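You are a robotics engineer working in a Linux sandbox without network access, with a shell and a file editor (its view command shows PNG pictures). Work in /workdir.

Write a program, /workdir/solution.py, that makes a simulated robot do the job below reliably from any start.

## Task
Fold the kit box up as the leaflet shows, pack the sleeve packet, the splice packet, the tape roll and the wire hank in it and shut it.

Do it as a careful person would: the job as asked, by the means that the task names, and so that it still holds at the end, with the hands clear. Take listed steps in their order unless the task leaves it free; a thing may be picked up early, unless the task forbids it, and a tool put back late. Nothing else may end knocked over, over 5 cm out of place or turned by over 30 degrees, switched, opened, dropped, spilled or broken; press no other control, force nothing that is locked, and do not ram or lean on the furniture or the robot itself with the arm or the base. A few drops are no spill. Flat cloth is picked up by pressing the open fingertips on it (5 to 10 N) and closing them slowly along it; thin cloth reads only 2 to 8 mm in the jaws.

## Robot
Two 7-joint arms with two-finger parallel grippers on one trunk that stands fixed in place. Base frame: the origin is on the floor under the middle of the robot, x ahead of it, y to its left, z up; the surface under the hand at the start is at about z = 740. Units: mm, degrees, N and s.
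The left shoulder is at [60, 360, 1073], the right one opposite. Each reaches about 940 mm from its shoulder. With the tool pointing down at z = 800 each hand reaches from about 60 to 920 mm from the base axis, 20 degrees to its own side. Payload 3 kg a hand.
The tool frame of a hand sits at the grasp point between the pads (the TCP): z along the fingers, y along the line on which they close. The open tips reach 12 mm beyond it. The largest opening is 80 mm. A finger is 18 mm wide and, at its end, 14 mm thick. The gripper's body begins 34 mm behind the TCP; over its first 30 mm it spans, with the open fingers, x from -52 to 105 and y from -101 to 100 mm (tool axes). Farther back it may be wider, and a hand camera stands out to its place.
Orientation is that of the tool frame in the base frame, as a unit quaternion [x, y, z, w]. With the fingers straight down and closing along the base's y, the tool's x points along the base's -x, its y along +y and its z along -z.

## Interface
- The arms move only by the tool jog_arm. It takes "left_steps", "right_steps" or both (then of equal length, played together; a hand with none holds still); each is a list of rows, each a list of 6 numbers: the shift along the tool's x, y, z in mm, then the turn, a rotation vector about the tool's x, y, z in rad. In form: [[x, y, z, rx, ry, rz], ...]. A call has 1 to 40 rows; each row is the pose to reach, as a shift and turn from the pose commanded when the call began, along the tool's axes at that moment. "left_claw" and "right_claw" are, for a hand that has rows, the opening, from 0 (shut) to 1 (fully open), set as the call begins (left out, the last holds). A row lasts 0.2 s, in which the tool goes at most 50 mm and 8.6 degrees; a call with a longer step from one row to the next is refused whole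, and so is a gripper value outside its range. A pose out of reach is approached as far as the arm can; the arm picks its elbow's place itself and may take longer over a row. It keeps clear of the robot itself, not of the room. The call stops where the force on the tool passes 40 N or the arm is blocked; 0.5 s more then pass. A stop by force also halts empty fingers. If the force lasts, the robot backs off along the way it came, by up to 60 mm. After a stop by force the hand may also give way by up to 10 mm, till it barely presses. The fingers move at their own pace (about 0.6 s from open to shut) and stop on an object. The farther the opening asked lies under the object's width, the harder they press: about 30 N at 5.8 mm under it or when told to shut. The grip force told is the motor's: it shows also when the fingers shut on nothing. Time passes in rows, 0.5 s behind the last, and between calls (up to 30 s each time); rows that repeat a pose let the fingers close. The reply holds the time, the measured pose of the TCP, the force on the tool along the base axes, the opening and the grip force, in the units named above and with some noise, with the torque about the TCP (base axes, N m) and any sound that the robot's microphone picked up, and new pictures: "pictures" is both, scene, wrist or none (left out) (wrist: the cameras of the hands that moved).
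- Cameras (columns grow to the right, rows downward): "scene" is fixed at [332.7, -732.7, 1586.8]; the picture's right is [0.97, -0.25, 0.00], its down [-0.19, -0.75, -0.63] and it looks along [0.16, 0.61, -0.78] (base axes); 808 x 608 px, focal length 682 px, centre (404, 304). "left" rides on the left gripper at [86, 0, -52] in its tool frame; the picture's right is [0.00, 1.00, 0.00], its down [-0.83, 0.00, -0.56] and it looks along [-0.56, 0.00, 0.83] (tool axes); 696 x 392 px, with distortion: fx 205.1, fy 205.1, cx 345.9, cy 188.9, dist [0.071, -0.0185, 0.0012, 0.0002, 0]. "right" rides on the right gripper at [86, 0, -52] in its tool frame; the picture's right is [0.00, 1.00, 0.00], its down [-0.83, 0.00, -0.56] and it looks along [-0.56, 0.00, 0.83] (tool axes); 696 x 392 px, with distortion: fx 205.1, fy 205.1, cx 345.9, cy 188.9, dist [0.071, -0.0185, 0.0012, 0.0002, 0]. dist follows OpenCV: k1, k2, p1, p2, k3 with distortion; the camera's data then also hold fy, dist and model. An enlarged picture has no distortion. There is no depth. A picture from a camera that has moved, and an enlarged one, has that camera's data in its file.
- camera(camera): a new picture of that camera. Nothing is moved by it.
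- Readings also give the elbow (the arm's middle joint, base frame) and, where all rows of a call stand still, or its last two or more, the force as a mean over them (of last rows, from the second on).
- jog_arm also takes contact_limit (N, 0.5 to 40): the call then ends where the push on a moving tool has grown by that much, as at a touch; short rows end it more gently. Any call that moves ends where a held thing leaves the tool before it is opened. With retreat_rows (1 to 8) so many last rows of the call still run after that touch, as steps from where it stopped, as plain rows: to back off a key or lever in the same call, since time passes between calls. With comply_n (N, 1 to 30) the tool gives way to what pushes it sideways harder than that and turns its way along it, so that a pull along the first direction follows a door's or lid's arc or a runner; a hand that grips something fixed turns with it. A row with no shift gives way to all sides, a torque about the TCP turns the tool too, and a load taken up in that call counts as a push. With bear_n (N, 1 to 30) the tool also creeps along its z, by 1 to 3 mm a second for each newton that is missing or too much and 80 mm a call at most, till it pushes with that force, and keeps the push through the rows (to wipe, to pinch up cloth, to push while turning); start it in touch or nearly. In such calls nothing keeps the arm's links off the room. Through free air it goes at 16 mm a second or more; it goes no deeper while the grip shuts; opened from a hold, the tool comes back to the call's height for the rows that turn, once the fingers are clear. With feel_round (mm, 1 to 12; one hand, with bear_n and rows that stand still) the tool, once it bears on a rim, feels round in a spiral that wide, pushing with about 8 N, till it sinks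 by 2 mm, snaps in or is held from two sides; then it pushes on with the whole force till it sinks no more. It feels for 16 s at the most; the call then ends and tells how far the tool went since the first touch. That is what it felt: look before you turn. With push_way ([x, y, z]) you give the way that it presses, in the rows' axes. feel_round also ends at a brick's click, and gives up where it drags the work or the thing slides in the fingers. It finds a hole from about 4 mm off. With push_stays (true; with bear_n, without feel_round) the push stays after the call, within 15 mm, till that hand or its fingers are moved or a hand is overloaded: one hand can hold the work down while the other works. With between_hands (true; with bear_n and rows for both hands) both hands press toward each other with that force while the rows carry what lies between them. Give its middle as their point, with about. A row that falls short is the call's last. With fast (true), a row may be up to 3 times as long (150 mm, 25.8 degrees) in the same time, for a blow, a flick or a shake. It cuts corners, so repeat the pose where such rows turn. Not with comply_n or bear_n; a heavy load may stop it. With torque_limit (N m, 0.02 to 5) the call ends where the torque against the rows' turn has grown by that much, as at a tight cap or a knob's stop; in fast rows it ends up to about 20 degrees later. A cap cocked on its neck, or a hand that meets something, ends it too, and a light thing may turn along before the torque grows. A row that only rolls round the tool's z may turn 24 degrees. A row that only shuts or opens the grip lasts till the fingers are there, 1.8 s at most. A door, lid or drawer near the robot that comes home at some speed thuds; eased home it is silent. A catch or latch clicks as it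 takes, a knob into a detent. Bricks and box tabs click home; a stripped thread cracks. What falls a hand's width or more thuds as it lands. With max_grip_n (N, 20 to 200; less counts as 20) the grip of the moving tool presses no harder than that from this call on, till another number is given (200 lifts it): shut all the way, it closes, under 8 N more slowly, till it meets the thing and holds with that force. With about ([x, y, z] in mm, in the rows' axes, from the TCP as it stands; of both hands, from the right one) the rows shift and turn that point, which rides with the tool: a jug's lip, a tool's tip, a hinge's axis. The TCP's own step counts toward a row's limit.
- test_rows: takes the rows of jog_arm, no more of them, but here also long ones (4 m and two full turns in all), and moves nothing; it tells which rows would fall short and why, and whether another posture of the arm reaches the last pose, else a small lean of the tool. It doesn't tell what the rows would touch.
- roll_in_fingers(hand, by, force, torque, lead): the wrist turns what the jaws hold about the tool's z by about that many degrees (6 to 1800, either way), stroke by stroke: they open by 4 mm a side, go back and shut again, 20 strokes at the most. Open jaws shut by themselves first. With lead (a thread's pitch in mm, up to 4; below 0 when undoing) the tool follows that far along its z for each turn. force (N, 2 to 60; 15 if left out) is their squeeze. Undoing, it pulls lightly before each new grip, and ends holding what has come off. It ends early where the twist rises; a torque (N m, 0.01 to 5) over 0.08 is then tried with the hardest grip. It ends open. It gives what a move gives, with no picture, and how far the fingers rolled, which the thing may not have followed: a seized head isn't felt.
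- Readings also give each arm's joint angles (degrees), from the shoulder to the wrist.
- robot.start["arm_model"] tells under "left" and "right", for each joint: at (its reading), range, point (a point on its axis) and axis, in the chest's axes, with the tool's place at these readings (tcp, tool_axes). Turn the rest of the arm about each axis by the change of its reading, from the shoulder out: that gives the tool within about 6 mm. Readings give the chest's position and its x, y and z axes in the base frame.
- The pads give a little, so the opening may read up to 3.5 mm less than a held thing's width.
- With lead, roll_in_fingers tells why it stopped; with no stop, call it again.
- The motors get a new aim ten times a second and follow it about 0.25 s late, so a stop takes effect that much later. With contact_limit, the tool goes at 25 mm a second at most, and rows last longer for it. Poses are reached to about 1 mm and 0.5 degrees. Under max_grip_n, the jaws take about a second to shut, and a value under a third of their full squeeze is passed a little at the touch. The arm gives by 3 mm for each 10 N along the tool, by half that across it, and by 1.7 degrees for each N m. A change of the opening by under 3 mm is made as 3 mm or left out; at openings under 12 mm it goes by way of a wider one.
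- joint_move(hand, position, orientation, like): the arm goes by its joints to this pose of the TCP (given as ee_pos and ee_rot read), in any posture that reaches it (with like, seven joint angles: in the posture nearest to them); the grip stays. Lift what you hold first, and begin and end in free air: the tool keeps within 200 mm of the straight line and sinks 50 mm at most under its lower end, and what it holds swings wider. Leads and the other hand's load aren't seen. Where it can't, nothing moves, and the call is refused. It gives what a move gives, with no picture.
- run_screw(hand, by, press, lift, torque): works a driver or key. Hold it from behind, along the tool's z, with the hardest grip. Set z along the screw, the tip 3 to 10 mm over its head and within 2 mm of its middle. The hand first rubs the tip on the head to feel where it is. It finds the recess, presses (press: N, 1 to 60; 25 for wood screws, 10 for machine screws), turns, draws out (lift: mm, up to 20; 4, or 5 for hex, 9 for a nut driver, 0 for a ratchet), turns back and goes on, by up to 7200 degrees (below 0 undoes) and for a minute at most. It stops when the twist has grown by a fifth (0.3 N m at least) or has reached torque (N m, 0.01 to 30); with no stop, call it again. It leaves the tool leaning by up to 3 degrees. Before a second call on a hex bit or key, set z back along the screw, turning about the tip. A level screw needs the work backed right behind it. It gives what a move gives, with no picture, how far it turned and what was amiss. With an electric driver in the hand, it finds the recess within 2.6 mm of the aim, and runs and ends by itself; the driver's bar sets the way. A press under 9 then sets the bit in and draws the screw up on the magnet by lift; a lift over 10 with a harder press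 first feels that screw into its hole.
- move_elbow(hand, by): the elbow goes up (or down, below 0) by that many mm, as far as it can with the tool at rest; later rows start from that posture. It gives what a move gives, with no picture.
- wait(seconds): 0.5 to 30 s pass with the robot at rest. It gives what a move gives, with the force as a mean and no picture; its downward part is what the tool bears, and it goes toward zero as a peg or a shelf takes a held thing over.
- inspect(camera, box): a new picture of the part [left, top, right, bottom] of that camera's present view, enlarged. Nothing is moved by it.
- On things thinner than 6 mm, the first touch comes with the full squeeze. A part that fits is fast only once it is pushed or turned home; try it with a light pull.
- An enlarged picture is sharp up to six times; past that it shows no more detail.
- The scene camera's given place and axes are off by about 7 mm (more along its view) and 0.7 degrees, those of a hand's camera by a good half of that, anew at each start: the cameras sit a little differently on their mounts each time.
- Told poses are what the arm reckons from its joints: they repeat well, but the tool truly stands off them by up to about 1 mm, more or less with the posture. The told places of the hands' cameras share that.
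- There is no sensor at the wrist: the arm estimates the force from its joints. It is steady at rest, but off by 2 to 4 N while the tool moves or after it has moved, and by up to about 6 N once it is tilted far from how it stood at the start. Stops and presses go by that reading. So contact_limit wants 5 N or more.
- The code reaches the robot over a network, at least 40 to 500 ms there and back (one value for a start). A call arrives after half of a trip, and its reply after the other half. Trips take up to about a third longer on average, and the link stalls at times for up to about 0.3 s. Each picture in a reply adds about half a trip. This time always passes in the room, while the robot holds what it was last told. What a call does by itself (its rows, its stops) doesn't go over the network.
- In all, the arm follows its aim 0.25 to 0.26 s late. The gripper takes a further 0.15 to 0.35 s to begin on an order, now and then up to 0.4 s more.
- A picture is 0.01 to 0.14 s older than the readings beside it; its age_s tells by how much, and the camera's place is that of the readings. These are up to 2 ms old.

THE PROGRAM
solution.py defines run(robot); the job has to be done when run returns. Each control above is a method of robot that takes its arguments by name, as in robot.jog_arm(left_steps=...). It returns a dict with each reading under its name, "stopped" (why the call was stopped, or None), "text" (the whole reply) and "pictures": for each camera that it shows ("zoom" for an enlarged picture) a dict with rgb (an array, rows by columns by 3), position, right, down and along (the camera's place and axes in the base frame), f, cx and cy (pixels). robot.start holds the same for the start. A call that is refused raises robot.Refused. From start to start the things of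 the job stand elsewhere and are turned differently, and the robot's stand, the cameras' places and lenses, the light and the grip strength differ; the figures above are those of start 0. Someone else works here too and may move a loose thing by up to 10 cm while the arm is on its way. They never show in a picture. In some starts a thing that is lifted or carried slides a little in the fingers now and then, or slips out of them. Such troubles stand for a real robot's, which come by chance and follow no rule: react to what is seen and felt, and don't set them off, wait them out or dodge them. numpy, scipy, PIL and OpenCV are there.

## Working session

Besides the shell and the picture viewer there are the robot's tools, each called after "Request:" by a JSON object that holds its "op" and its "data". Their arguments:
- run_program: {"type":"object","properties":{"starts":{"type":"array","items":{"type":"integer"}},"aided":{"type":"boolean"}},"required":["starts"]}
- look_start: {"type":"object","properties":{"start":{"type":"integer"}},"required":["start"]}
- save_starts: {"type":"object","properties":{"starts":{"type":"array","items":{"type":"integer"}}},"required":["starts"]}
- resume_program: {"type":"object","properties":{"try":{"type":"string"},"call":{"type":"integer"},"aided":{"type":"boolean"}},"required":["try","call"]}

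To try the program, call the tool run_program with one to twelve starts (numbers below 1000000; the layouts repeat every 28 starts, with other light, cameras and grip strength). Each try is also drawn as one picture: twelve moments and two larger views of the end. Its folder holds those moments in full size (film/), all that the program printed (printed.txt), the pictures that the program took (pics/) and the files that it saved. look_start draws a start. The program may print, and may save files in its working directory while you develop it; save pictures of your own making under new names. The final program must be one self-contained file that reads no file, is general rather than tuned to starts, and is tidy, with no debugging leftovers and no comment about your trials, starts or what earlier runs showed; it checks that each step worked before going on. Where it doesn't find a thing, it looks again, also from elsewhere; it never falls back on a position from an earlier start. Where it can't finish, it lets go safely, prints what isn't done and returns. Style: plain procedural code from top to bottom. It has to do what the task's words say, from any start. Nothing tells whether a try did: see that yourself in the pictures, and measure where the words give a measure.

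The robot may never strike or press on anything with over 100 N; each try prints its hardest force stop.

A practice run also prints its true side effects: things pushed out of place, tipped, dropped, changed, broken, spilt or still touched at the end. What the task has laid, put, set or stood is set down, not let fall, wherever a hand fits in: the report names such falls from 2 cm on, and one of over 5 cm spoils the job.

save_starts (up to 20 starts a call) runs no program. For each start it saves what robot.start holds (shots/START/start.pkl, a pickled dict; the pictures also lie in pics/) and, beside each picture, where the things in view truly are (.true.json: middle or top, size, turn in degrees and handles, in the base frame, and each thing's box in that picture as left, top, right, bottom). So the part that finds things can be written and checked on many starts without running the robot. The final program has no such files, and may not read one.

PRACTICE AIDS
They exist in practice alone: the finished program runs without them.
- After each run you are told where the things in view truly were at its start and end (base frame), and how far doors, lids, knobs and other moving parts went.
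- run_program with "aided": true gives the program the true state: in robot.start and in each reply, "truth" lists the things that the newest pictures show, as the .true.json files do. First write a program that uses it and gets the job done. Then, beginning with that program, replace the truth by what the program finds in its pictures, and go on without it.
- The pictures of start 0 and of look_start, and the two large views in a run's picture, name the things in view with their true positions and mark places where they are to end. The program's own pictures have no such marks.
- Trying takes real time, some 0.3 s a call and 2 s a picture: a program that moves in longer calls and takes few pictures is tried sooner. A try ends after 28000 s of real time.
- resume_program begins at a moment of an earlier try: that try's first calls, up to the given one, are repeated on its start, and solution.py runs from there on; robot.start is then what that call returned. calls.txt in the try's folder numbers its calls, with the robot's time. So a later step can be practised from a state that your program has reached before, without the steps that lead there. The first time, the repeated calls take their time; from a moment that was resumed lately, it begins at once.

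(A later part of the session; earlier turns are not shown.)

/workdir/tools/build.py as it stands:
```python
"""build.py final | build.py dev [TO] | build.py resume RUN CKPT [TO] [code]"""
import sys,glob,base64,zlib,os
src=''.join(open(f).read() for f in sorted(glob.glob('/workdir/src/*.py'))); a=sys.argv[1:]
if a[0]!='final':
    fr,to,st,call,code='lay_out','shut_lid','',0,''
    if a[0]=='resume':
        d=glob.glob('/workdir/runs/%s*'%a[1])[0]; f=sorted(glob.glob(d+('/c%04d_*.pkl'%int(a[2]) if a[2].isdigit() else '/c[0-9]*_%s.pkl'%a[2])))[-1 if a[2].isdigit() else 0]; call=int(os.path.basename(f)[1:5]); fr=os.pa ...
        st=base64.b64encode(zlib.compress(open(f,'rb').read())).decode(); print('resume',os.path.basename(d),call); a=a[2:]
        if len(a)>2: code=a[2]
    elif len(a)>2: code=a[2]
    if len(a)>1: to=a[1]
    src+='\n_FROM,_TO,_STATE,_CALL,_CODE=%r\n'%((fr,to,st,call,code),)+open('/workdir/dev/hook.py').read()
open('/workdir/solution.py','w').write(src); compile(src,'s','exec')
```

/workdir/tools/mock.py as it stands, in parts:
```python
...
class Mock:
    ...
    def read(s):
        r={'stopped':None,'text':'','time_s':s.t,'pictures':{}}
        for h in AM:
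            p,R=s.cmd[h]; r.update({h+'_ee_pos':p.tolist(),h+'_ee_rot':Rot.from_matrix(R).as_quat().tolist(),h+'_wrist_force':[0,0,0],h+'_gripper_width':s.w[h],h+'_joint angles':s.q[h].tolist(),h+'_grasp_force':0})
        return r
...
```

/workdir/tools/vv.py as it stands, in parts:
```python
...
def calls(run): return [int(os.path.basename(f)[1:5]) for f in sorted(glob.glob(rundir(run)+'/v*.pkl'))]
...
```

View /workdir/view/s.png

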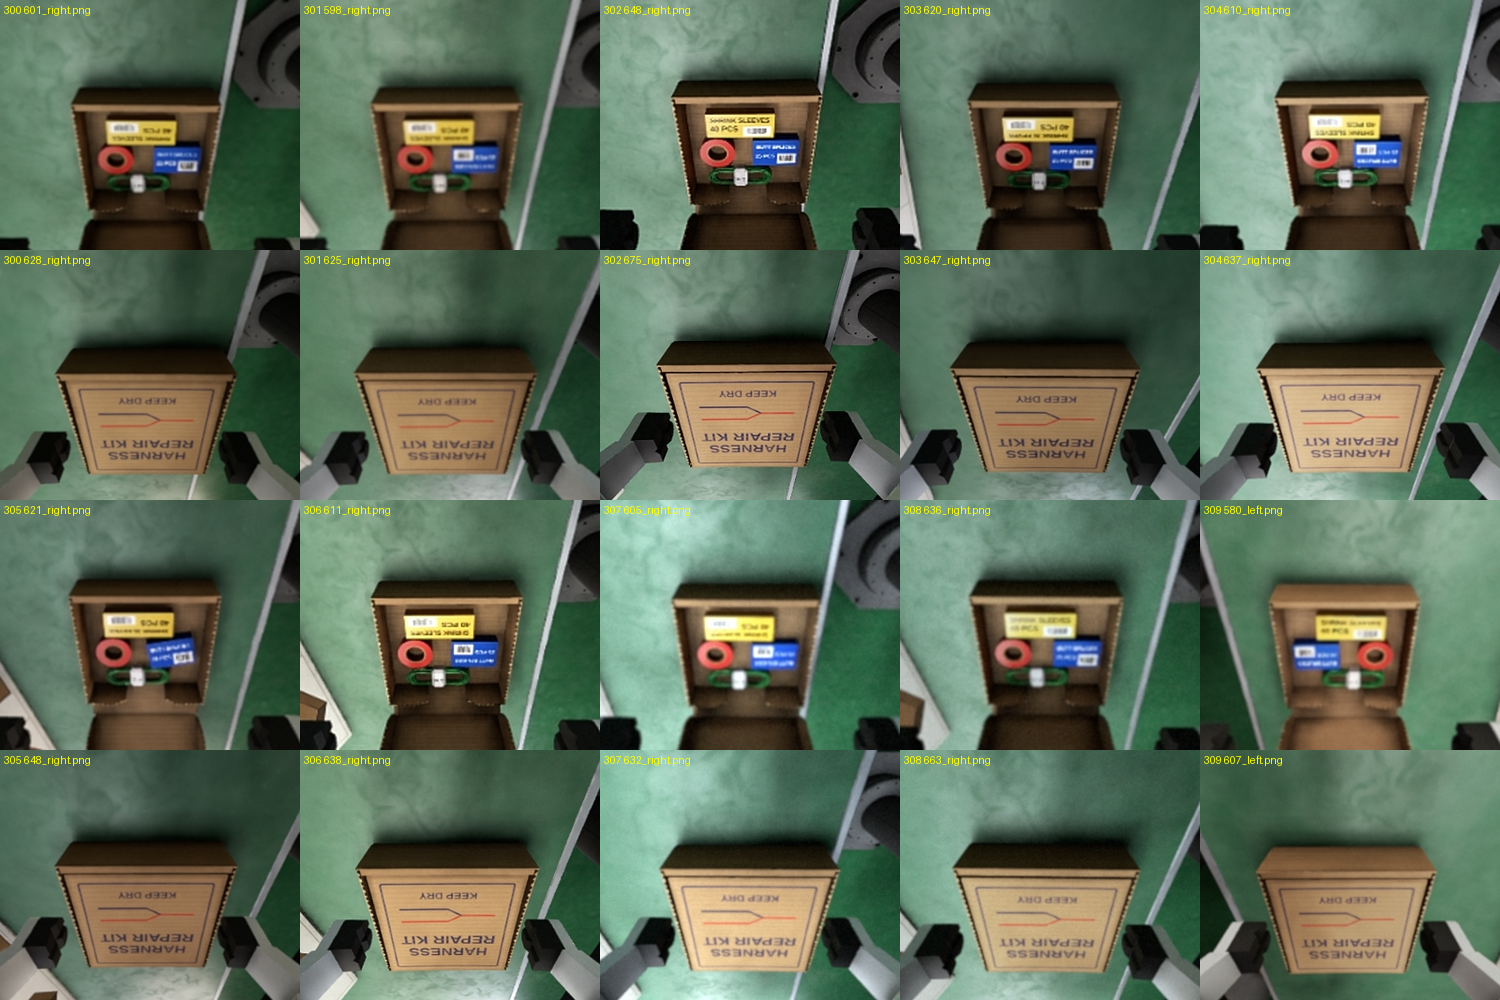

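```bash
cd /workdir && python - <<'E'
import re
for s in range(300,310):
    L=[l.split() for l in open(f'runs/087_start{s}/calls.txt') if re.match(r'\d+ ',l)]
    T=[float(l[1]) for l in L]; K=[l[3] for l in L]
    short=[(L[i][0],T[i]) for i in range(1,len(L)) if K[i]=='wait' and T[i]-T[i-1]<2.4]
    seq=[];n=0
    for k,t in zip(K,T):
        if k=='jog_arm': n+=1
        else:
            if n: seq.append(str(n)); n=0
            seq.append({'camera':'c','wait':'W','joint_move':'J'}.get(k,k))
    print(s,'short waits (recoveries):',short)
    print('   ',' '.join(seq).replace('c c','C'))
E
head -3 runs/087_start302/calls.txt
```

```text
300 short waits (recoveries): []
    1 C 1 C 2 c 9 J 1 C 8 C 1 C 1 C 1 C 1 J J 17 C 20 C 23 C 21 C 7 W 5 C 7 W 5 C 8 W 5 C 9 W 5 C 8 W 5 C 8 W 5 C 1 J 18 C 23 W 24 C 11 W 3 c 4 W 3 c 7 W 6 c 10 W 12 C 10 W 5 C 9 W 5 C 1 C 4 c 10 C 4 c 6 c 3 J 1 C 1 J 3 c 6 c 4 C 1 J 3 c 6 c 3 J 1 C 1 J 1 J 2 c 6 c 3 J 1 C 1 J J 12 W 5 C 14 W 3 C 18 W 2 C 1 C
301 short waits (recoveries): []
    1 C 1 C 2 c 9 J 1 C 2 c 9 J 1 C 8 C 1 C 1 C 1 C 1 J J 18 C 22 C 21 C 26 C 6 W 5 C 6 W 5 C 8 W 5 C 8 W 5 C 8 W 5 C 8 W 5 C 1 J 16 C 21 W 22 C 11 W 3 c 4 W 3 c 7 W 6 c 9 W 12 C 1 J 9 W 5 C 10 W 5 C 1 C 4 c 6 c 3 J 1 C 1 J 3 c 6 c 3 J 1 C 1 J 1 J 2 c 6 c 3 J 1 C 1 J 1 J 2 c 6 c 3 J 1 C 1 J J 12 W 5 C 14 W 3 C 18 W 2 C 1 C
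302 short waits (recoveries): [('494', 1047.3)]
    1 C 1 C 2 c 9 J 1 C 2 c 9 J 1 C 2 c 10 C 8 C 1 C 1 C 1 C 1 J 17 C 22 C 23 C 20 C 7 W 5 C 7 W 5 C 9 W 5 C 9 W 5 C 8 W 5 C 8 W 5 C 1 J J 18 C 22 W 24 C 11 W 3 c 4 W 3 c 7 W 6 c 10 W 12 C 11 W 5 C 10 W 5 C 1 C 1 J 1 J 2 c 6 c 3 J 1 C 1 J 1 J 2 c 6 c 3 J 1 C 1 J 1 J 2 c 7 W 3 J 1 J 1 C 1 J 1 J 2 c 6 c 3 J 1 C 1 J 1 J 2 c 6 c 3 J 1 C 1 J J 12 W 5 C 14 W 3 C 18 W 2 C 1 C
303 short waits (recoveries): []
    1 C 1 C 2 c 6 c 3 c 9 J 1 C 2 c 9 J 1 C 2 c 9 J 1 C 8 C 1 C 1 C 1 C 1 J J 19 C 20 C 22 C 23 C 6 W 5 C 6 W 5 C 8 W 5 C 8 W 5 C 8 W 5 C 8 W 5 C 1 J 16 C 22 W 21 C 11 W 3 c 4 W 3 c 7 W 6 c 10 W 12 C 1 J 10 W 5 C 9 W 5 C 1 C 4 c 6 c 3 J 1 C 1 J 3 c 6 c 4 C 1 J 3 c 6 c 4 C 1 J 3 c 6 c 3 J 1 C 1 J 12 W 5 C 14 W 3 C 18 W 2 C 1 C
304 short waits (recoveries): []
    1 C 1 C 2 c 9 J 1 C 8 C 1 C 1 C 1 C 1 J 17 C 19 C 21 C 26 C 7 W 5 C 7 W 5 C 8 W 5 C 8 W 5 C 8 W 5 C 8 W 5 C 1 J 18 C 22 W 25 C 11 W 3 c 4 W 3 c 7 W 6 c 11 W 12 C 1 J J 10 W 5 C 9 W 5 C 1 C 2 J 2 c 6 c 3 J 1 C 1 J 1 J 2 c 6 c 3 J 1 C 1 J 1 J 2 c 9 J 1 C 1 J 1 J 2 c 6 c 3 J 1 C 1 J 1 J 2 c 6 c 3 J 1 C 1 J J 12 W 5 C 14 W 3 C 18 W 2 C 1 C
305 short waits (recoveries): [('451', 854.0)]
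    1 C 1 C 2 c 9 J 1 C 2 c 9 J 1 C 8 C 1 C 1 C 1 C 1 J 19 C 19 C 22 C 23 C 7 W 5 C 6 W 5 C 9 W 5 C 9 W 5 C 8 W 5 C 8 W 5 C 1 J 18 C 20 W 23 C 11 W 3 c 4 W 3 c 7 W 6 c 10 W 13 C 1 J 9 W 5 C 9 W 5 C 1 C 4 c 6 c 3 J 1 C 1 J 3 c 7 W 3 J 2 C 1 J 3 c 6 c 3 J 1 C 1 J 1 J 2 c 6 c 3 J 1 C 1 J 1 J 2 c 6 c 3 J 1 C 1 J J 12 W 5 C 14 W 3 C 18 W 2 C 1 C
306 short waits (recoveries): [('476', 942.5)]
    1 C 1 C 2 c 9 J 1 C 8 C 1 C 1 C 1 C 1 J 20 C 20 C 21 C 26 C 6 W 5 C 7 W 5 C 8 W 5 C 8 W 5 C 8 W 5 C 8 W 5 C 1 J 16 C 20 W 22 C 11 W 3 c 4 W 3 c 7 W 6 c 10 W 12 C 1 J 10 W 5 C 9 W 5 C 1 C 4 c 6 c 3 J 1 C 1 J 3 c 6 c 3 J 1 C 1 J 1 J 2 c 6 c 3 J 1 C 1 J 1 J 2 c 7 W 3 J 1 J 1 C 1 J 1 J 1 C 1 C 2 c 6 c 3 J 1 C 1 J J 12 W 5 C 14 W 3 C 18 W 2 C 1 C
307 short waits (recoveries): []
    1 C 1 C 2 c 9 J 1 C 8 C 1 C 1 C 1 C 1 J J 18 C 23 C 25 C 23 C 7 W 5 C 7 W 5 C 9 W 5 C 8 W 5 C 9 W 5 C 9 W 5 C 1 J 18 C 24 W 23 C 11 W 3 c 4 W 3 c 7 W 6 c 10 W 12 C 11 W 5 C 9 W 5 C 1 C 1 J 3 c 6 c 3 J 1 C 1 J 3 c 6 c 4 C 1 J 3 c 6 c 3 J 1 C 1 J 1 J 2 c 6 c 3 c 6 c 3 J 1 C 1 J J 12 W 5 C 14 W 3 C 18 W 2 C 1 C
308 short waits (recoveries): []
    1 C 1 C 2 c 9 J 1 C 2 c 9 J 1 C 8 C 1 C 1 C 1 C 23 C 19 C 22 C 27 C 7 W 5 C 7 W 5 C 8 W 5 C 8 W 5 C 8 W 5 C 8 W 5 C 1 J 18 C 19 C 23 W 22 C 11 W 3 c 4 W 3 c 7 W 6 c 10 W 12 C 1 J J 9 W 5 C 9 W 5 C 1 C 2 J 2 c 6 c 3 J 1 C 1 J 1 J 2 c 6 c 3 J 1 C 1 J 1 J 2 c 6 c 3 J 1 C 1 J 1 J 2 c 3 c 6 c 3 J 1 C 1 J J 12 W 5 C 14 W 3 C 18 W 2 C 1 C
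309 short waits (recoveries): []
    1 C 1 C 2 c 9 J 1 C 8 C 1 C 1 C 1 C 1 J 19 C 20 C 22 C 23 C 7 W 5 C 7 W 5 C 8 W 5 C 8 W 5 C 8 W 5 C 8 W 5 C 1 J 16 C 20 W 21 C 11 W 3 c 4 W 3 c 7 W 6 c 9 W 12 C 1 J J 9 W 5 C 9 W 5 C 1 C 1 J 3 c 6 c 3 J 1 C 1 J 3 c 6 c 3 J 1 C 1 J 1 J 2 c 6 c 3 J 1 C 1 J 1 J 2 c 6 c 3 J 1 C 1 J J 12 W 5 C 14 W 3 C 18 W 2 C 1 C
1 2.3 s jog_arm
2 2.5 s camera
3 3.0 s camera
```

```bash
cd /workdir && python - <<'E'
import glob,os,re
from PIL import Image,ImageDraw
W,H=464,261
sheet=Image.new('RGB',(4*W,3*H))
for r,(s,call) in enumerate(((302,494),(305,451),(306,476))):
    L=[l.split() for l in open(f'runs/087_start{s}/calls.txt') if re.match(r'\d+ ',l)]
    cams=[(int(l[0]),l[1]) for l in L if l[3]=='camera']
    fs=sorted([f for f in glob.glob(f'runs/087_start{s}/pics/*.png')],key=lambda f:int(os.path.basename(f).split('_')[0]))
    fs=fs[-len(cams):]
    k=max(i for i,c in enumerate(cams) if c[0]<call)
    print(s,[(l[0],l[1],l[3]) for l in L[call-10:call+3]])
    for j in range(4):
        im=Image.open(fs[k+j]).convert('RGB').resize((W,H),Image.LANCZOS)
        ImageDraw.Draw(im).text((4,4),f'{s} call {cams[k+j]} {os.path.basename(fs[k+j])}',fill=(255,255,0))
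        sheet.paste(im,(j*W,r*H))
sheet.save('view/s.png')
E
```

```text
302 [('485', '1033.8', 'jog_arm'), ('486', '1034.0', 'camera'), ('487', '1035.4', 'jog_arm'), ('488', '1037.0', 'jog_arm'), ('489', '1039.0', 'jog_arm'), ('490', '1041.2', 'jog_arm'), ('491', '1042.5', 'jog_arm'), ('492', '1044.9', 'jog_arm'), ('493', '1046.1', 'jog_arm'), ('494', '1047.3', 'wait'), ('495', '1049.7', 'jog_arm'), ('496', '1053.4', 'jog_arm'), ('497', '1055.2', 'jog_arm')]
305 [('442', '840.5', 'jog_arm'), ('443', '840.6', 'camera'), ('444', '841.7', 'jog_arm'), ('445', '843.0', 'jog_arm'), ('446', '844.8', 'jog_arm'), ('447', '846.6', 'jog_arm'), ('448', '847.9', 'jog_arm'), ('449', '849.5', 'jog_arm'), ('450', '852.9', 'jog_arm'), ('451', '854.0', 'wait'), ('452', '856.1', 'jog_arm'), ('453', '859.5', 'jog_arm'), ('454', '861.1', 'jog_arm')]
306 [('467', '927.1', 'jog_arm'), ('468', '927.3', 'camera'), ('469', '928.4', 'jog_arm'), ('470', '929.9', 'jog_arm'), ('471', '931.7', 'jog_arm'), ('472', '933.9', 'jog_arm'), ('473', '935.2', 'jog_arm'), ('474', '936.9', 'jog_arm'), ('475', '941.4', 'jog_arm'), ('476', '942.5', 'wait'), ('477', '944.7', 'jog_arm'), ('478', '948.5', 'jog_arm'), ('479', '952.2', 'jog_arm')]
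```

View /workdir/view/s.png

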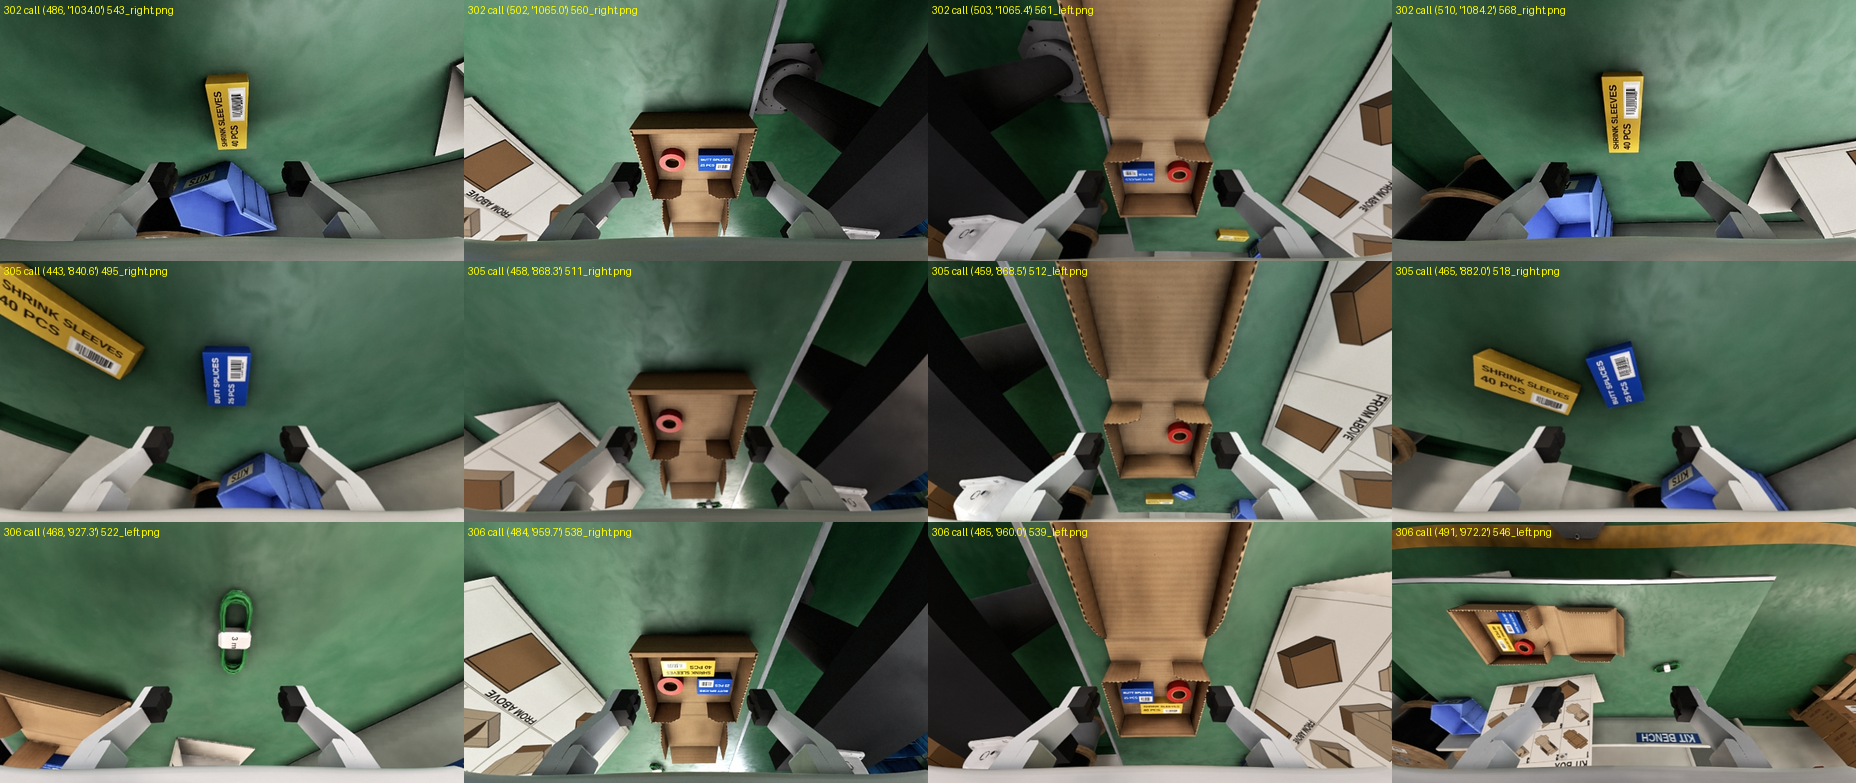

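```bash
cd /workdir && cp solution.py /workdir/final_087.py.txt && cp -r src src_087 && cat > solution.py <<'E'
def run(robot):
    print(robot.start['text'][:1500])
    for c in ('scene', 'right', 'left'):
        robot.camera(camera=c)
E
```

```text
(no output)
```

Request:
{"op": "resume_program", "data": {"try": "087_start302", "call": 493}}

```text
start 302: the program ran to its end; ended at 1047 s after 3 calls; force stops 1, the hardest at 40 N; side effects: none; picture: runs/088_start302/film.png
truly, at the start (base frame, mm): kit box middle [568.0, -83.0, 741.0], turned -4.0 degrees; sleeve packet middle [850.0, -406.0, 750.0], turned 152.0 degrees; kit box inside top [568.0, -81.0, 743.0], turned -4.0 degrees; splice packet middle [564.0, -400.0, 750.0], turned 131.0 degrees; tape roll middle [735.0, 342.0, 749.0], turned 98.0 degrees; wire hank middle [493.0, 312.0, 750.0], turned 74.0 degrees; kit box inner wall middle [557.0, -265.0, 741.0], turned to 0.0 degrees (shut 90.0, open 0.0); kit box wall top middle [559.0, -236.0, 741.0], turned to -0.0 degrees (shut 90.0, open 0.0); kit box front wall middle [561.0, -206.0, 741.0], turned to -0.0 degrees (shut 90.0, open 0.0); kit box right front ear middle [678.0, -212.0, 741.0], turned to -0.0 degrees (shut 90.0, open 0.0); kit box lid flap middle [590.0, 271.0, 741.0], turned to 0.0 degrees (shut 90.0, open 0.0); kit box left front ear middle [443.0, -198.0, 741.0], turned to -0.0 degrees (shut 90.0, open 0.0); kit box lid middle [583.0, 158.0, 741.0], turned to 0.0 degrees (shut 90.0, open 0.0); kit box right lid wing middle [691.0, 155.0, 741.0], turned to 0.0 degrees (shut 90.0, open 0.0); kit box right side middle [686.0, -90.0, 741.0], turned to 0.0 degrees (shut 90.0, open 0.0); kit box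 left lid wing middle [476.0, 168.0, 741.0], turned to 0.0 degrees (shut 90.0, open 0.0)
truly, at the end (base frame, mm): kit box middle [560.0, -77.0, 741.0], turned 1.0 degrees; sleeve packet middle [826.0, -409.0, 750.0], turned 176.0 degrees; kit box inside top [560.0, -75.0, 743.0], turned 1.0 degrees; splice packet middle [516.0, -63.0, 753.0], turned -180.0 degrees; tape roll middle [606.0, -62.0, 752.0], turned 99.0 degrees; wire hank middle [536.0, 456.0, 750.0], turned 0.0 degrees; parts bin middle [1025.0, -525.0, 777.0], turned -88.0 degrees; kit box lid flap middle [557.0, 267.0, 761.0], turned to 58.4 degrees (shut 90.0, open 0.0); kit box left lid wing middle [470.0, 167.0, 763.0], turned to 88.8 degrees (shut 90.0, open 0.0); kit box front wall middle [561.0, -174.0, 768.0], turned to 89.5 degrees (shut 90.0, open 0.0); kit box wall top middle [560.0, -170.0, 794.0], turned to 90.5 degrees (shut 90.0, open 0.0); kit box inner wall middle [560.0, -167.0, 768.0], turned to 88.7 degrees (shut 90.0, open 0.0); kit box right side middle [651.0, -76.0, 768.0], turned to 89.3 degrees (shut 90.0, open 0.0); kit box lid middle [557.0, 164.0, 742.0], turned to -1.1 degrees (shut 90.0, open 0.0); kit box right lid wing middle [645.0, 169.0, 763.0], turned to 89.6 degrees (shut 90.0, open 0.0)
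truly, parts that move: kit box inner wall turns from 90 (shut) to 0 (open) degrees: 0 at the start, 0 to 108.2 on the way, 88.7 at the end; kit box wall top turns from 90 (shut) to 0 (open) degrees: -0 at the start, -0.1 to 96.8 on the way, 90.5 at the end; kit box front wall turns from 90 (shut) to 0 (open) degrees: -0 at the start, -4.5 to 92.2 on the way, 89.5 at the end; kit box right front ear turns from 90 (shut) to 0 (open) degrees: -0 at the start, -6.1 to 147.9 on the way, 89.6 at the end; kit box lid flap turns from 90 (shut) to 0 (open) degrees: 0 at the start, -15.7 to 99.9 on the way, 58.4 at the end; kit box left front ear turns from 90 (shut) to 0 (open) degrees: -0 at the start, -9.3 to 150.9 on the way, 89.6 at the end; kit box lid turns from 90 (shut) to 0 (open) degrees: 0 at the start, -2.7 to 10.7 on the way, -1.1 at the end; kit box right lid wing turns from 90 (shut) to 0 (open) degrees: 0 at the start, 0 to 153.4 on the way, 89.6 at the end
time_s: 1046.1
left_ee_pos: [419.5, 400.1, 1002.6]
left_ee_rot: [0.001, 1.0, 0.002, 0.003]
left_wrist_force: [0.3, -1.7, -0.4]
left_torque: [0.06, 0.02, 0.12]
left_gripper_width: 79.8
left_grasp_force: 0.1
left_joint angles: [-13.8, -28.2, 7.8, 157.7, 4.6, 50.1, -10.0]
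left_elbow: [-13.1, 331.0, 1390.0]
right_ee_pos: [820.1, -410.4, 791.2]
right_ee_rot: [-0.001, 1.0, 0.001, -0.001]
right_wrist_force: [1.5, -2.4, 1.6]
right_torque: [0.19, 0.11, -0.01]
right_gripper_width: 0.0
right_grasp_force: 9.1
right_joint angles: [-9.9, 60.8, 9.4, 65.6, -10.0, 54.4, 0.5]
right_elbow: [373.0, -401.0, 1156.0]
left joints allow a turn about the tool's z of: [250.0, -170.0]
right joints allow a turn about the tool's z of: [130.0, -220.0]
chest position: [-0.1, 0.1, 1073.0]
chest axes: [[1.0, 0.0, 0.0], [0.0, 1.0, 0.0], [0.0, 0.0, 1.0]]
stops so far: 1, the hardest at 40 N
```

Request:
{"op": "resume_program", "data": {"try": "087_start305", "call": 449}}

```text
start 305: the program ran to its end; ended at 850 s after 3 calls; force stops 0; side effects: splice packet was let fall 5 cm into its place; picture: runs/089_start305/film.png
truly, at the start (base frame, mm): kit box middle [476.0, -2.0, 741.0], turned 5.0 degrees; sleeve packet middle [543.0, -301.0, 750.0], turned -64.0 degrees; kit box inside top [476.0, 0.0, 743.0], turned 5.0 degrees; splice packet middle [677.0, -384.0, 750.0], turned 132.0 degrees; tape roll middle [597.0, 404.0, 749.0], turned 5.0 degrees; wire hank middle [464.0, 444.0, 750.0], turned -168.0 degrees; kit box right lid wing middle [561.0, 252.0, 741.0], turned to 0.0 degrees (shut 90.0, open 0.0); kit box right front ear middle [605.0, -113.0, 741.0], turned to -0.0 degrees (shut 90.0, open 0.0); kit box lid flap middle [444.0, 352.0, 741.0], turned to 0.0 degrees (shut 90.0, open 0.0); kit box lid middle [454.0, 239.0, 741.0], turned to 0.0 degrees (shut 90.0, open 0.0); kit box inner wall middle [493.0, -183.0, 741.0], turned to 0.0 degrees (shut 90.0, open 0.0); kit box wall top middle [490.0, -154.0, 741.0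], turned to -0.0 degrees (shut 90.0, open 0.0); kit box front wall middle [487.0, -124.0, 741.0], turned to -0.0 degrees (shut 90.0, open 0.0); kit box right back ear middle [583.0, 131.0, 741.0], turned to 0.0 degrees (shut 90.0, open 0.0); kit box right side middle [594.0, 9.0, 741.0], turned to 0.0 degrees (shut 90.0, open 0.0); kit box back wall middle [465.0, 121.0, 741.0], turned to -0.0 degrees (shut 90.0, open 0.0)
truly, at the end (base frame, mm): kit box middle [532.0, -74.0, 741.0], turned 0.0 degrees; sleeve packet middle [540.0, -440.0, 750.0], turned 0.0 degrees; kit box inside top [532.0, -72.0, 743.0], turned 0.0 degrees; splice packet middle [624.0, -382.0, 750.0], turned 134.0 degrees; tape roll middle [581.0, -59.0, 752.0], turned 13.0 degrees; wire hank middle [464.0, 444.0, 750.0], turned -168.0 degrees; kit box right front ear middle [595.0, -167.0, 768.0], turned to 89.6 degrees (shut 90.0, open 0.0); kit box wall top middle [533.0, -168.0, 795.0], turned to 89.8 degrees (shut 90.0, open 0.0); kit box front wall middle [533.0, -171.0, 768.0], turned to 89.5 degrees (shut 90.0, open 0.0); kit box inner wall middle [532.0, -164.0, 768.0], turned to 89.4 degrees (shut 90.0, open 0.0); kit box lid flap middle [530.0, 270.0, 760.0], turned to 58.8 degrees (shut 90.0, open 0.0); kit box right side middle [624.0, -74.0, 768.0], turned to 89.4 degrees (shut 90.0, open 0.0); kit box left lid wing middle [443.0, 170.0, 763.0], turned to 88.7 degrees (shut 90.0, open 0.0); kit box left side middle [440.0, -75.0, 768.0], turned to 89.4 degrees (shut 90.0, open 0.0); kit box lid middle [530.0, 167.0, 742.0], turned to -0.7 degrees (shut 90.0, open 0.0); parts bin middle [925.0, -525.0, 777.0], turned -88.0 degrees
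truly, parts that move: kit box right lid wing turns from 90 (shut) to 0 (open) degrees: 0 at the start, -0.3 to 154.4 on the way, 90.1 at the end; kit box right front ear turns from 90 (shut) to 0 (open) degrees: -0 at the start, -3.3 to 148.6 on the way, 89.6 at the end; kit box lid flap turns from 90 (shut) to 0 (open) degrees: 0 at the start, -17 to 100.7 on the way, 58.8 at the end; kit box lid turns from 90 (shut) to 0 (open) degrees: 0 at the start, -3.5 to 11.1 on the way, -0.7 at the end; kit box inner wall turns from 90 (shut) to 0 (open) degrees: 0 at the start, -0.2 to 108.6 on the way, 89.4 at the end; kit box wall top turns from 90 (shut) to 0 (open) degrees: -0 at the start, -0.1 to 95.7 on the way, 89.8 at the end; kit box front wall turns from 90 (shut) to 0 (open) degrees: -0 at the start, -2.9 to 92.4 on the way, 89.5 at the end; kit box right back ear turns from 90 (shut) to 0 (open) degrees: 0 at the start, -3.4 to 147.8 on the way, 86.7 at the end
time_s: 849.5
left_ee_pos: [419.3, 399.7, 1002.5]
left_ee_rot: [-0.002, 1.0, 0.001, 0.001]
left_wrist_force: [0.9, 4.8, -2.1]
left_torque: [-0.56, 0.11, -0.21]
left_gripper_width: 79.9
left_grasp_force: 0.1
left_joint angles: [-13.3, -28.2, 7.3, 157.6, 4.4, 50.4, -9.5]
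left_elbow: [-13.1, 332.0, 1390.0]
right_ee_pos: [588.7, -378.7, 831.4]
right_ee_rot: [0.395, 0.919, -0.001, 0.002]
right_wrist_force: [1.6, -0.6, 0.1]
right_torque: [0.12, 0.21, 0.11]
right_gripper_width: 24.8
right_grasp_force: 0.1
right_joint angles: [-37.6, 25.2, 33.4, 130.5, -27.5, 30.8, 63.8]
right_elbow: [244.1, -444.0, 1329.9]
right joints allow a turn about the tool's z of: [110.0, -300.0]
chest position: [-0.1, -0.2, 1073.0]
chest axes: [[1.0, -0.0001, 0.0], [0.0001, 1.0, 0.0], [0.0, 0.0, 1.0]]
stopped in row 5 (right hand): the held thing left the tool; the commanded pose is now the measured one
```

Request:
{"op": "resume_program", "data": {"try": "087_start306", "call": 474}}

```text
start 306: the program ran to its end; ended at 938 s after 3 calls; force stops 0; side effects: wire hank was let fall 3 cm into its place; picture: runs/090_start306/film.png
truly, at the start (base frame, mm): kit box middle [490.0, -22.0, 741.0], turned 12.0 degrees; sleeve packet middle [551.0, -308.0, 750.0], turned -59.0 degrees; kit box inside top [490.0, -20.0, 743.0], turned 12.0 degrees; splice packet middle [692.0, -336.0, 750.0], turned 64.0 degrees; tape roll middle [728.0, 259.0, 749.0], turned 144.0 degrees; wire hank middle [694.0, 444.0, 750.0], turned -65.0 degrees; kit box inner wall middle [529.0, -200.0, 741.0], turned to 0.0 degrees (shut 90.0, open 0.0); kit box wall top middle [523.0, -171.0, 741.0], turned to -0.0 degrees (shut 90.0, open 0.0); kit box front wall middle [517.0, -142.0, 741.0], turned to -0.0 degrees (shut 90.0, open 0.0); kit box right lid wing middle [543.0, 240.0, 741.0], turned to 0.0 degrees (shut 90.0, open 0.0); kit box left front ear middle [401.0, -167.0, 741.0], turned to -0.0 degrees (shut 90.0, open 0.0); kit box right front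 ear middle [632.0, -116.0, 741.0], turned to -0.0 degrees (shut 90.0, open 0.0); kit box right back ear middle [579.0, 123.0, 741.0], turned to 0.0 degrees (shut 90.0, open 0.0); kit box lid middle [439.0, 214.0, 741.0], turned to 0.0 degrees (shut 90.0, open 0.0); kit box lid flap middle [414.0, 325.0, 741.0], turned to 0.0 degrees (shut 90.0, open 0.0); kit box back wall middle [464.0, 99.0, 741.0], turned to -0.0 degrees (shut 90.0, open 0.0)
truly, at the end (base frame, mm): kit box middle [510.0, -79.0, 741.0], turned 0.0 degrees; sleeve packet middle [521.0, -114.0, 753.0], turned 0.0 degrees; kit box inside top [510.0, -77.0, 743.0], turned 0.0 degrees; splice packet middle [468.0, -64.0, 753.0], turned -1.0 degrees; tape roll middle [559.0, -64.0, 752.0], turned 165.0 degrees; wire hank middle [663.0, 446.0, 750.0], turned -73.0 degrees; kit box lid flap middle [512.0, 265.0, 765.0], turned to 58.6 degrees (shut 90.0, open 0.0); kit box right lid wing middle [598.0, 165.0, 766.0], turned to 90.3 degrees (shut 90.0, open 0.0); kit box lid middle [511.0, 162.0, 745.0], turned to -1.4 degrees (shut 90.0, open 0.0); kit box wall top middle [510.0, -172.0, 795.0], turned to 90.1 degrees (shut 90.0, open 0.0); kit box front wall middle [510.0, -176.0, 768.0], turned to 89.5 degrees (shut 90.0, open 0.0); kit box inner wall middle [510.0, -168.0, 768.0], turned to 89.2 degrees (shut 90.0, open 0.0); kit box left lid wing middle [424.0, 166.0, 766.0], turned to 88.9 degrees (shut 90.0, open 0.0); kit box left side middle [418.0, -78.0, 768.0], turned to 89.3 degrees (shut 90.0, open 0.0); kit box back wall middle [511.0, 45.0, 742.0], turned to 2.2 degrees (shut 90.0, open 0.0); kit box right back ear middle [573.0, 16.0, 768.0], turned to 86.6 degrees (shut 90.0, open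 0.0)
truly, parts that move: kit box inner wall turns from 90 (shut) to 0 (open) degrees: 0 at the start, 0 to 108.7 on the way, 89.2 at the end; kit box wall top turns from 90 (shut) to 0 (open) degrees: -0 at the start, -0 to 96.1 on the way, 90.1 at the end; kit box front wall turns from 90 (shut) to 0 (open) degrees: -0 at the start, -3.9 to 92.5 on the way, 89.5 at the end; kit box right lid wing turns from 90 (shut) to 0 (open) degrees: 0 at the start, 0 to 154.5 on the way, 90.3 at the end; kit box left front ear turns from 90 (shut) to 0 (open) degrees: -0 at the start, -10.9 to 150.6 on the way, 89.6 at the end; kit box right front ear turns from 90 (shut) to 0 (open) degrees: -0 at the start, -3.8 to 149 on the way, 89.6 at the end; kit box right back ear turns from 90 (shut) to 0 (open) degrees: 0 at the start, -3.9 to 147.6 on the way, 86.6 at the end; kit box lid turns from 90 (shut) to 0 (open) degrees: 0 at the start, -2.7 to 10.8 on the way, -1.4 at the end
time_s: 936.9
left_ee_pos: [626.3, 445.6, 822.9]
left_ee_rot: [0.536, 0.844, -0.001, -0.002]
left_wrist_force: [-0.6, -1.2, 1.2]
left_torque: [0.3, 0.02, 0.14]
left_gripper_width: 10.6
left_grasp_force: 0.1
left_joint angles: [-19.7, 27.6, 10.7, 121.8, -9.5, 31.6, -67.0]
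left_elbow: [269.8, 418.9, 1315.9]
right_ee_pos: [420.1, -400.4, 1001.2]
right_ee_rot: [0.001, 1.0, 0.003, -0.001]
right_wrist_force: [0.1, -0.2, 0.2]
right_torque: [0.03, 0.08, 0.13]
right_gripper_width: 79.7
right_grasp_force: 0.0
right_joint angles: [-15.8, -27.9, 9.6, 157.3, 6.1, 50.5, -11.1]
right_elbow: [-9.1, -325.9, 1389.8]
left joints allow a turn about the tool's z of: [170.0, -230.0]
chest position: [0.0, 0.0, 1073.1]
chest axes: [[1.0, 0.0, 0.0], [0.0, 1.0, 0.0], [0.0, 0.0, 1.0]]
stopped in row 4 (left hand): the held thing left the tool; the commanded pose is now the measured one
```

```bash
cd /workdir && python tools/build.py final && cmp solution.py final_087.py.txt && echo restored; ls runs | tail -4
```

```text
restored
087_start309
088_start302
089_start305
090_start306
```

```bash
cd /workdir; grep -l "slipped out" runs/*/log.txt | head -40; echo; grep -h -B1 -A1 "slipped out" runs/08[2-6]*/log.txt | cut -c1-220 | head -60; echo; cat dev/hook.py | head -90
```

```text
runs/076_start195/log.txt
runs/081_start171/log.txt
runs/082_start207/log.txt
runs/083_start212/log.txt

489 1029 pick wire hank  d[-0 0 -0]
490 1034   FAIL pack_thing wire hank RuntimeError('the wire hank has slipped out of the jaws') d[-0 0 -0] |f [-65.6 -322.6 249.6] F[-1 0 -1] w79.7 |b [9.3 67.1 74.7] F[1 0 2] w0.0
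493 1041 let_go  d[-0 0 -0]
--
488  997   STOP row 7 (left hand): the held thing left the tool; th
489 1001   FAIL pack_thing wire hank RuntimeError('the wire hank has slipped out of the jaws') d[1 -0 1] |f [-66.0 -322.2 248.8] F[0 -3 0] w79.6 |b [9.9 67.0 74.9] F[-2 0 0] w0.4
492 1008 let_go  d[1 -0 1]


# ================= development hooks (not part of the final program)
import pickle as _pk, traceback as _tb, time as _tm
_D=dict(calls=0,truth={},n=0,log=[],seen={},t=0,depth=0)
_NAMES={'Ls':'left side','Rs':'right side','Lf':'left front ear','Rf':'right front ear','Lb':'left back ear','Rb':'right back ear','F':'front wall','T':'wall top','I':'inner wall','B':'back wall','L':'lid','Lw':'left lid wing','Rw':'right lid wing','Fl':'lid flap'}
def log(*a):
    with open('log.txt','a') as f: print('%3d %4.0f'%(_D['calls'],_D['t']),*a,file=f)
def truth_line():
    T=_D['truth']; o=[]
    for k,v in _NAMES.items():
        t=T.get('kit box '+v)
        if t and abs(t['now']-_D['seen'].get(k,0))>=1: _D['seen'][k]=t['now']; o.append('%s=%.0f'%(k,t['now']))
    t=T.get('kit box')
    if t and 'model' in state:
        d=np.array([*t['centre'][:2],wrap(t['yaw'],180)])-state['model']['place']
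        o.append('d[%.0f %.0f %.0f]'%tuple(d)+(' tilt%.0f'%t['tilt'] if t.get('tilt',0)>1 else ''))
    return ' '.join(o)
def hand_line(*hs):
    return ' '.join('|%s %s F%s w%.1f'%(h[0],where(h).round(1).tolist(),force(h).round().astype(int).tolist(),reading(h,'gripper_width')) for h in hs).replace(', ',' ')
class _Spy:
    def __init__(s,r): s.r=r; s.start=r.start; s.Refused=r.Refused
    def __getattr__(s,name):
        def call(**k):
            _D['calls']+=1; r=getattr(s.r,name)(**k); _D['t']=r.get('time_s',_D['t'])
            for t in r.get('truth') or []: _D['truth'][t['name']]=t
            if r.get('stopped'): log('  STOP',r['stopped'].replace('the force on the tool ','')[11:62])
            for key in r:
                if 'out of reach' in key: log('  SHORT',key[:5],r[key])
            for l in r['text'].split('\n'):
                if l.startswith('heard'): log('  SOUND',l[:80])
            if name=='camera':
                _D['n']+=1; p=dict(r['pictures'][k['camera']]); p['rgb']=cv2.imencode('.png',p['rgb'][...,::-1])[1]
                _pk.dump(dict(side=k['camera'],picture=p,truth=r.get('truth'),state={a:b for a,b in state.items() if a not in('robot','reply','bin')}),open('v%04d.pkl'%_D['calls'],'wb'))
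            elif 'left_ee_pos' in r and 'model' in state:
                old=state.get('reply'); state['reply']=r
                with open('trace.txt','a') as f: print(_D['calls'],'%.0f'%_D['t'],[x.name for x in _tb.extract_stack() if x.name not in('call','move','wrapped','lift','wait')][-1],truth_trace(),hand_line(FRONT,BACK),file=f)
                with open('joints.txt','a') as f: print(_D['calls'],*[_short(np.array(r[h+k])) for h in SIDES for k in('_joint angles','_elbow')],file=f)
                state['reply']=old
            return r
        return call
def truth_trace():
    keep=_D['seen']; _D['seen']=_D.setdefault('seen2',{}); o=truth_line(); _D['seen']=keep; return o
def _short(a): return str(np.round(a).astype(int).tolist()).replace(',','') if isinstance(a,np.ndarray) else str(a) if isinstance(a,(str,int)) else '%.1f'%a if isinstance(a,float) else ''
def _wrap(name,after=None,ckpt=False):
    f=globals().get(name)
    if not f: return
    def wrapped(*a,**k):
        if ckpt: _D['step']=name; _ckpt(name)
        try: r=f(*a,**k)
        except Exception as e:
            if not getattr(e,'told',0): log('  FAIL',name,*map(_short,a),repr(e)[:140],truth_line(),hand_line(FRONT,BACK)); e.told=1
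            raise
        log(name,*map(_short,a),after(r,*a,**k) if after else '',truth_line()); return r
    globals()[name]=wrapped
def _ckpt(name):
    s={a:b for a,b in state.items() if a not in('robot','reply')}
    _pk.dump(s,open('c%04d_%s.pkl'%(_D['calls'],name),'wb'))
def _thing(r,views,name):
    t=_D['truth'].get(name); p=state['things'].get(name)
    return 'MISS' if not r else _short(p)+(' err'+_short(np.array([*(t['centre'][:2]-p[:2]),wrap(t['yaw']-p[2],180)*(name!='tape roll')])) if t else '')
def _look(r,*scans,**k): c,t=overlap(r); return ' '.join('%s:%.0f'%(n[:6] if isinstance(n,str) else n[0]+''.join('%+d'%i for i in n[1:]),fold(n)) for s in scans for n in s)+' n%d %.1f%%'%(_D.get('agree',0),100*t/c)
_fit=fit_box
def fit_box(*a,**k): _D['agree']=_fit(*a,**k); return _D['agree']
_STEPS=['lay_out','raise_sides','turn_ears_in','lock_front','shape_lid','pack','shut_lid']
_wrap('find_thing',_thing); _wrap('look',_look); _wrap('choose_grasp',lambda r,*a:str(r and np.round(r).tolist()))
_wrap('survey',lambda r:'%s edge %s ends %s leaf %s'%(_short(state['model']['place']),state['edge'],_short(np.array(state['ends'])),_short(np.array(state['leaflet']))))
_wrap('calibrate',lambda r:'%s %s %s n%d'%(*[state['model'][k].round(1).tolist() for k in('place','left','right')],_D['agree']))
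_wrap('off_centre',lambda r,*a:'%.0f'%r)
for _n in 'tip_over drag_clear carry_blank pick put_aside let_go lever lift_side bend_side twist_ear lift_front roll_front snap_tabs raise_back twist_wing fold_flap bend_wing pack_thing prop_lid crease_lid tuck press_lid'.split(): _wrap(_n)
_wrap('grip_tray',lambda r:'w%.1f'%reading(FRONT,'gripper_width'))
for _n in _STEPS: _wrap(_n,ckpt=True)
_att=attempt
def attempt(*a): _ckpt(_D.get('step','lay_out')); return _att(*a)
_run=run
def run(robot):
    robot=_Spy(robot)
    for t in robot.start.get('truth') or []: _D['truth'][t['name']]=t
    todo=_STEPS[_STEPS.index(_FROM):_STEPS.index(_TO)+1]
    for n in _STEPS:
        if n not in todo: globals()[n]=lambda:None
    if not _STATE:
        if _CODE: globals()['lay_out']=lambda:exec(_CODE,globals())
        return _run(robot)
    import base64,zlib; state['clicks']=0; state['fallen']=set(); state['cast']=dict.fromkeys(SIDES,np.zeros(2))
    state.update(_pk.loads(zlib.decompress(base64.b64decode(_STATE))),robot=robot); _D['calls']=_CALL
    state['reply']=robot.wait(seconds=.5)
    if _CODE: return exec(_CODE,globals())
    for n in todo: globals()[n]()
```

```bash
cd /workdir && python - <<'E'
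import glob,re
for f in sorted(glob.glob('runs/0[5-8]*/log.txt')):
    L=open(f).read().split('\n')
    tr={}
    try: tr={l.split()[0]:l for l in open(f.replace('log','trace'))}
    except: pass
    for i,l in enumerate(L):
        if 'left the tool' in l:
            c=l.split()[0]; t=tr.get(c,'')
            if re.search(r' (travel|take|set_down|put_aside|pack_thing) ',t):
                print(f[5:-8],l[:50].strip(),'|',L[i-1][:45].strip(),'|',t[:170].strip())
print(sum(open(f).read().count(' pick ') for f in glob.glob('runs/0[5-8]*/log.txt')),'picks in',len(glob.glob('runs/0[5-8]*/log.txt')))
E
grep -h -B3 -A3 "slipped out" runs/076_start195/log.txt runs/081_start171/log.txt | cut -c1-200
```

```text
076_start195 15   22   STOP row 5 (left hand): the held thing | 14   20 choose_grasp wire hank left [557 462 | 15 22 travel d[2 -1 -0] |f [-130.3 -353.6 320.1] F[2 -1 -2] w79.9 |b [-58.4 558.9 38.9] F[1 0 2] w21.8
081_start171 458  874   STOP row 3 (right hand): the held thing | 453  866 find_thing  splice packet [834 -448 | 458 874 take d[-2 -0 0] |f [270.2 -375.1 41.0] F[-1 0 -1] w36.0 |b [-128.9 479.9 249.6] F[0 -1 0] w79.9
082_start207 488 1028   STOP row 3 (left hand): the held thing | 483 1019 find_thing  wire hank [433 527 151] | 488 1028 take d[-0 0 -0] |f [-65.5 -322.6 249.5] F[-2 1 1] w79.7 |b [-47.8 604.1 38.9] F[0 0 -1] w32.5
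083_start212 488  997   STOP row 7 (left hand): the held thing | 487  995 pick wire hank  d[1 -0 1] | 488 997 travel d[1 -0 1] |f [-66.3 -322.4 248.8] F[0 -2 1] w79.6 |b [-59.8 525.5 79.9] F[0 0 0] w14.1
505 picks in 95
 14   20 choose_grasp wire hank left [543 448 0] 0 [0, 0, 0, 0, 0, 0] d[2 -1 -0]
 14   20 choose_grasp wire hank left [557 462 0] 0 [0, 0, 0, 0, 0, 0] d[2 -1 -0]
 15   22   STOP row 5 (left hand): the held thing left the tool; th
 16   22   FAIL put_aside left wire hank [605 -80 0] RuntimeError('the wire hank has slipped out of the jaws') d[2 -1 -0] |f [-130.3 -353.6 320.1] F[1 -1 -2] w79.9 |b [-58.2 559.0 39.0] F[0 1 1] w0.0
 19   29 let_go  d[2 -1 -0]
 22   32 find_thing  tape roll [698 425 30] err[2 -2 0] d[2 -1 -0]
 22   32 find_thing  splice packet [773 -478 121] err[-1 9 1] d[2 -1 -0]
--
459  875 pick splice packet  d[-2 -0 0]
459  875 choose_grasp splice packet right [813 -433 0] 0 [0, 0, 0, 0, 0, 0] d[-2 -0 0]
459  875 choose_grasp splice packet right [827 -447 0] 0 [0, 0, 0, 0, 0, 0] d[-2 -0 0]
460  879   FAIL put_aside right splice packet [558 -78 1] RuntimeError('the splice packet has slipped out of the jaws') d[-2 -0 0] |f [255.4 -366.4 38.8] F[-1 0 -1] w0.0 |b [-129.0 480.0 249.7] F[0 0 
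463  886 let_go  d[-2 -0 0]
470  897 look  n288 0.2% d[-2 -0 0]
470  897 find_thing  tape roll [608 -62 86] err[-2 -1 0] d[-2 -0 0]
```

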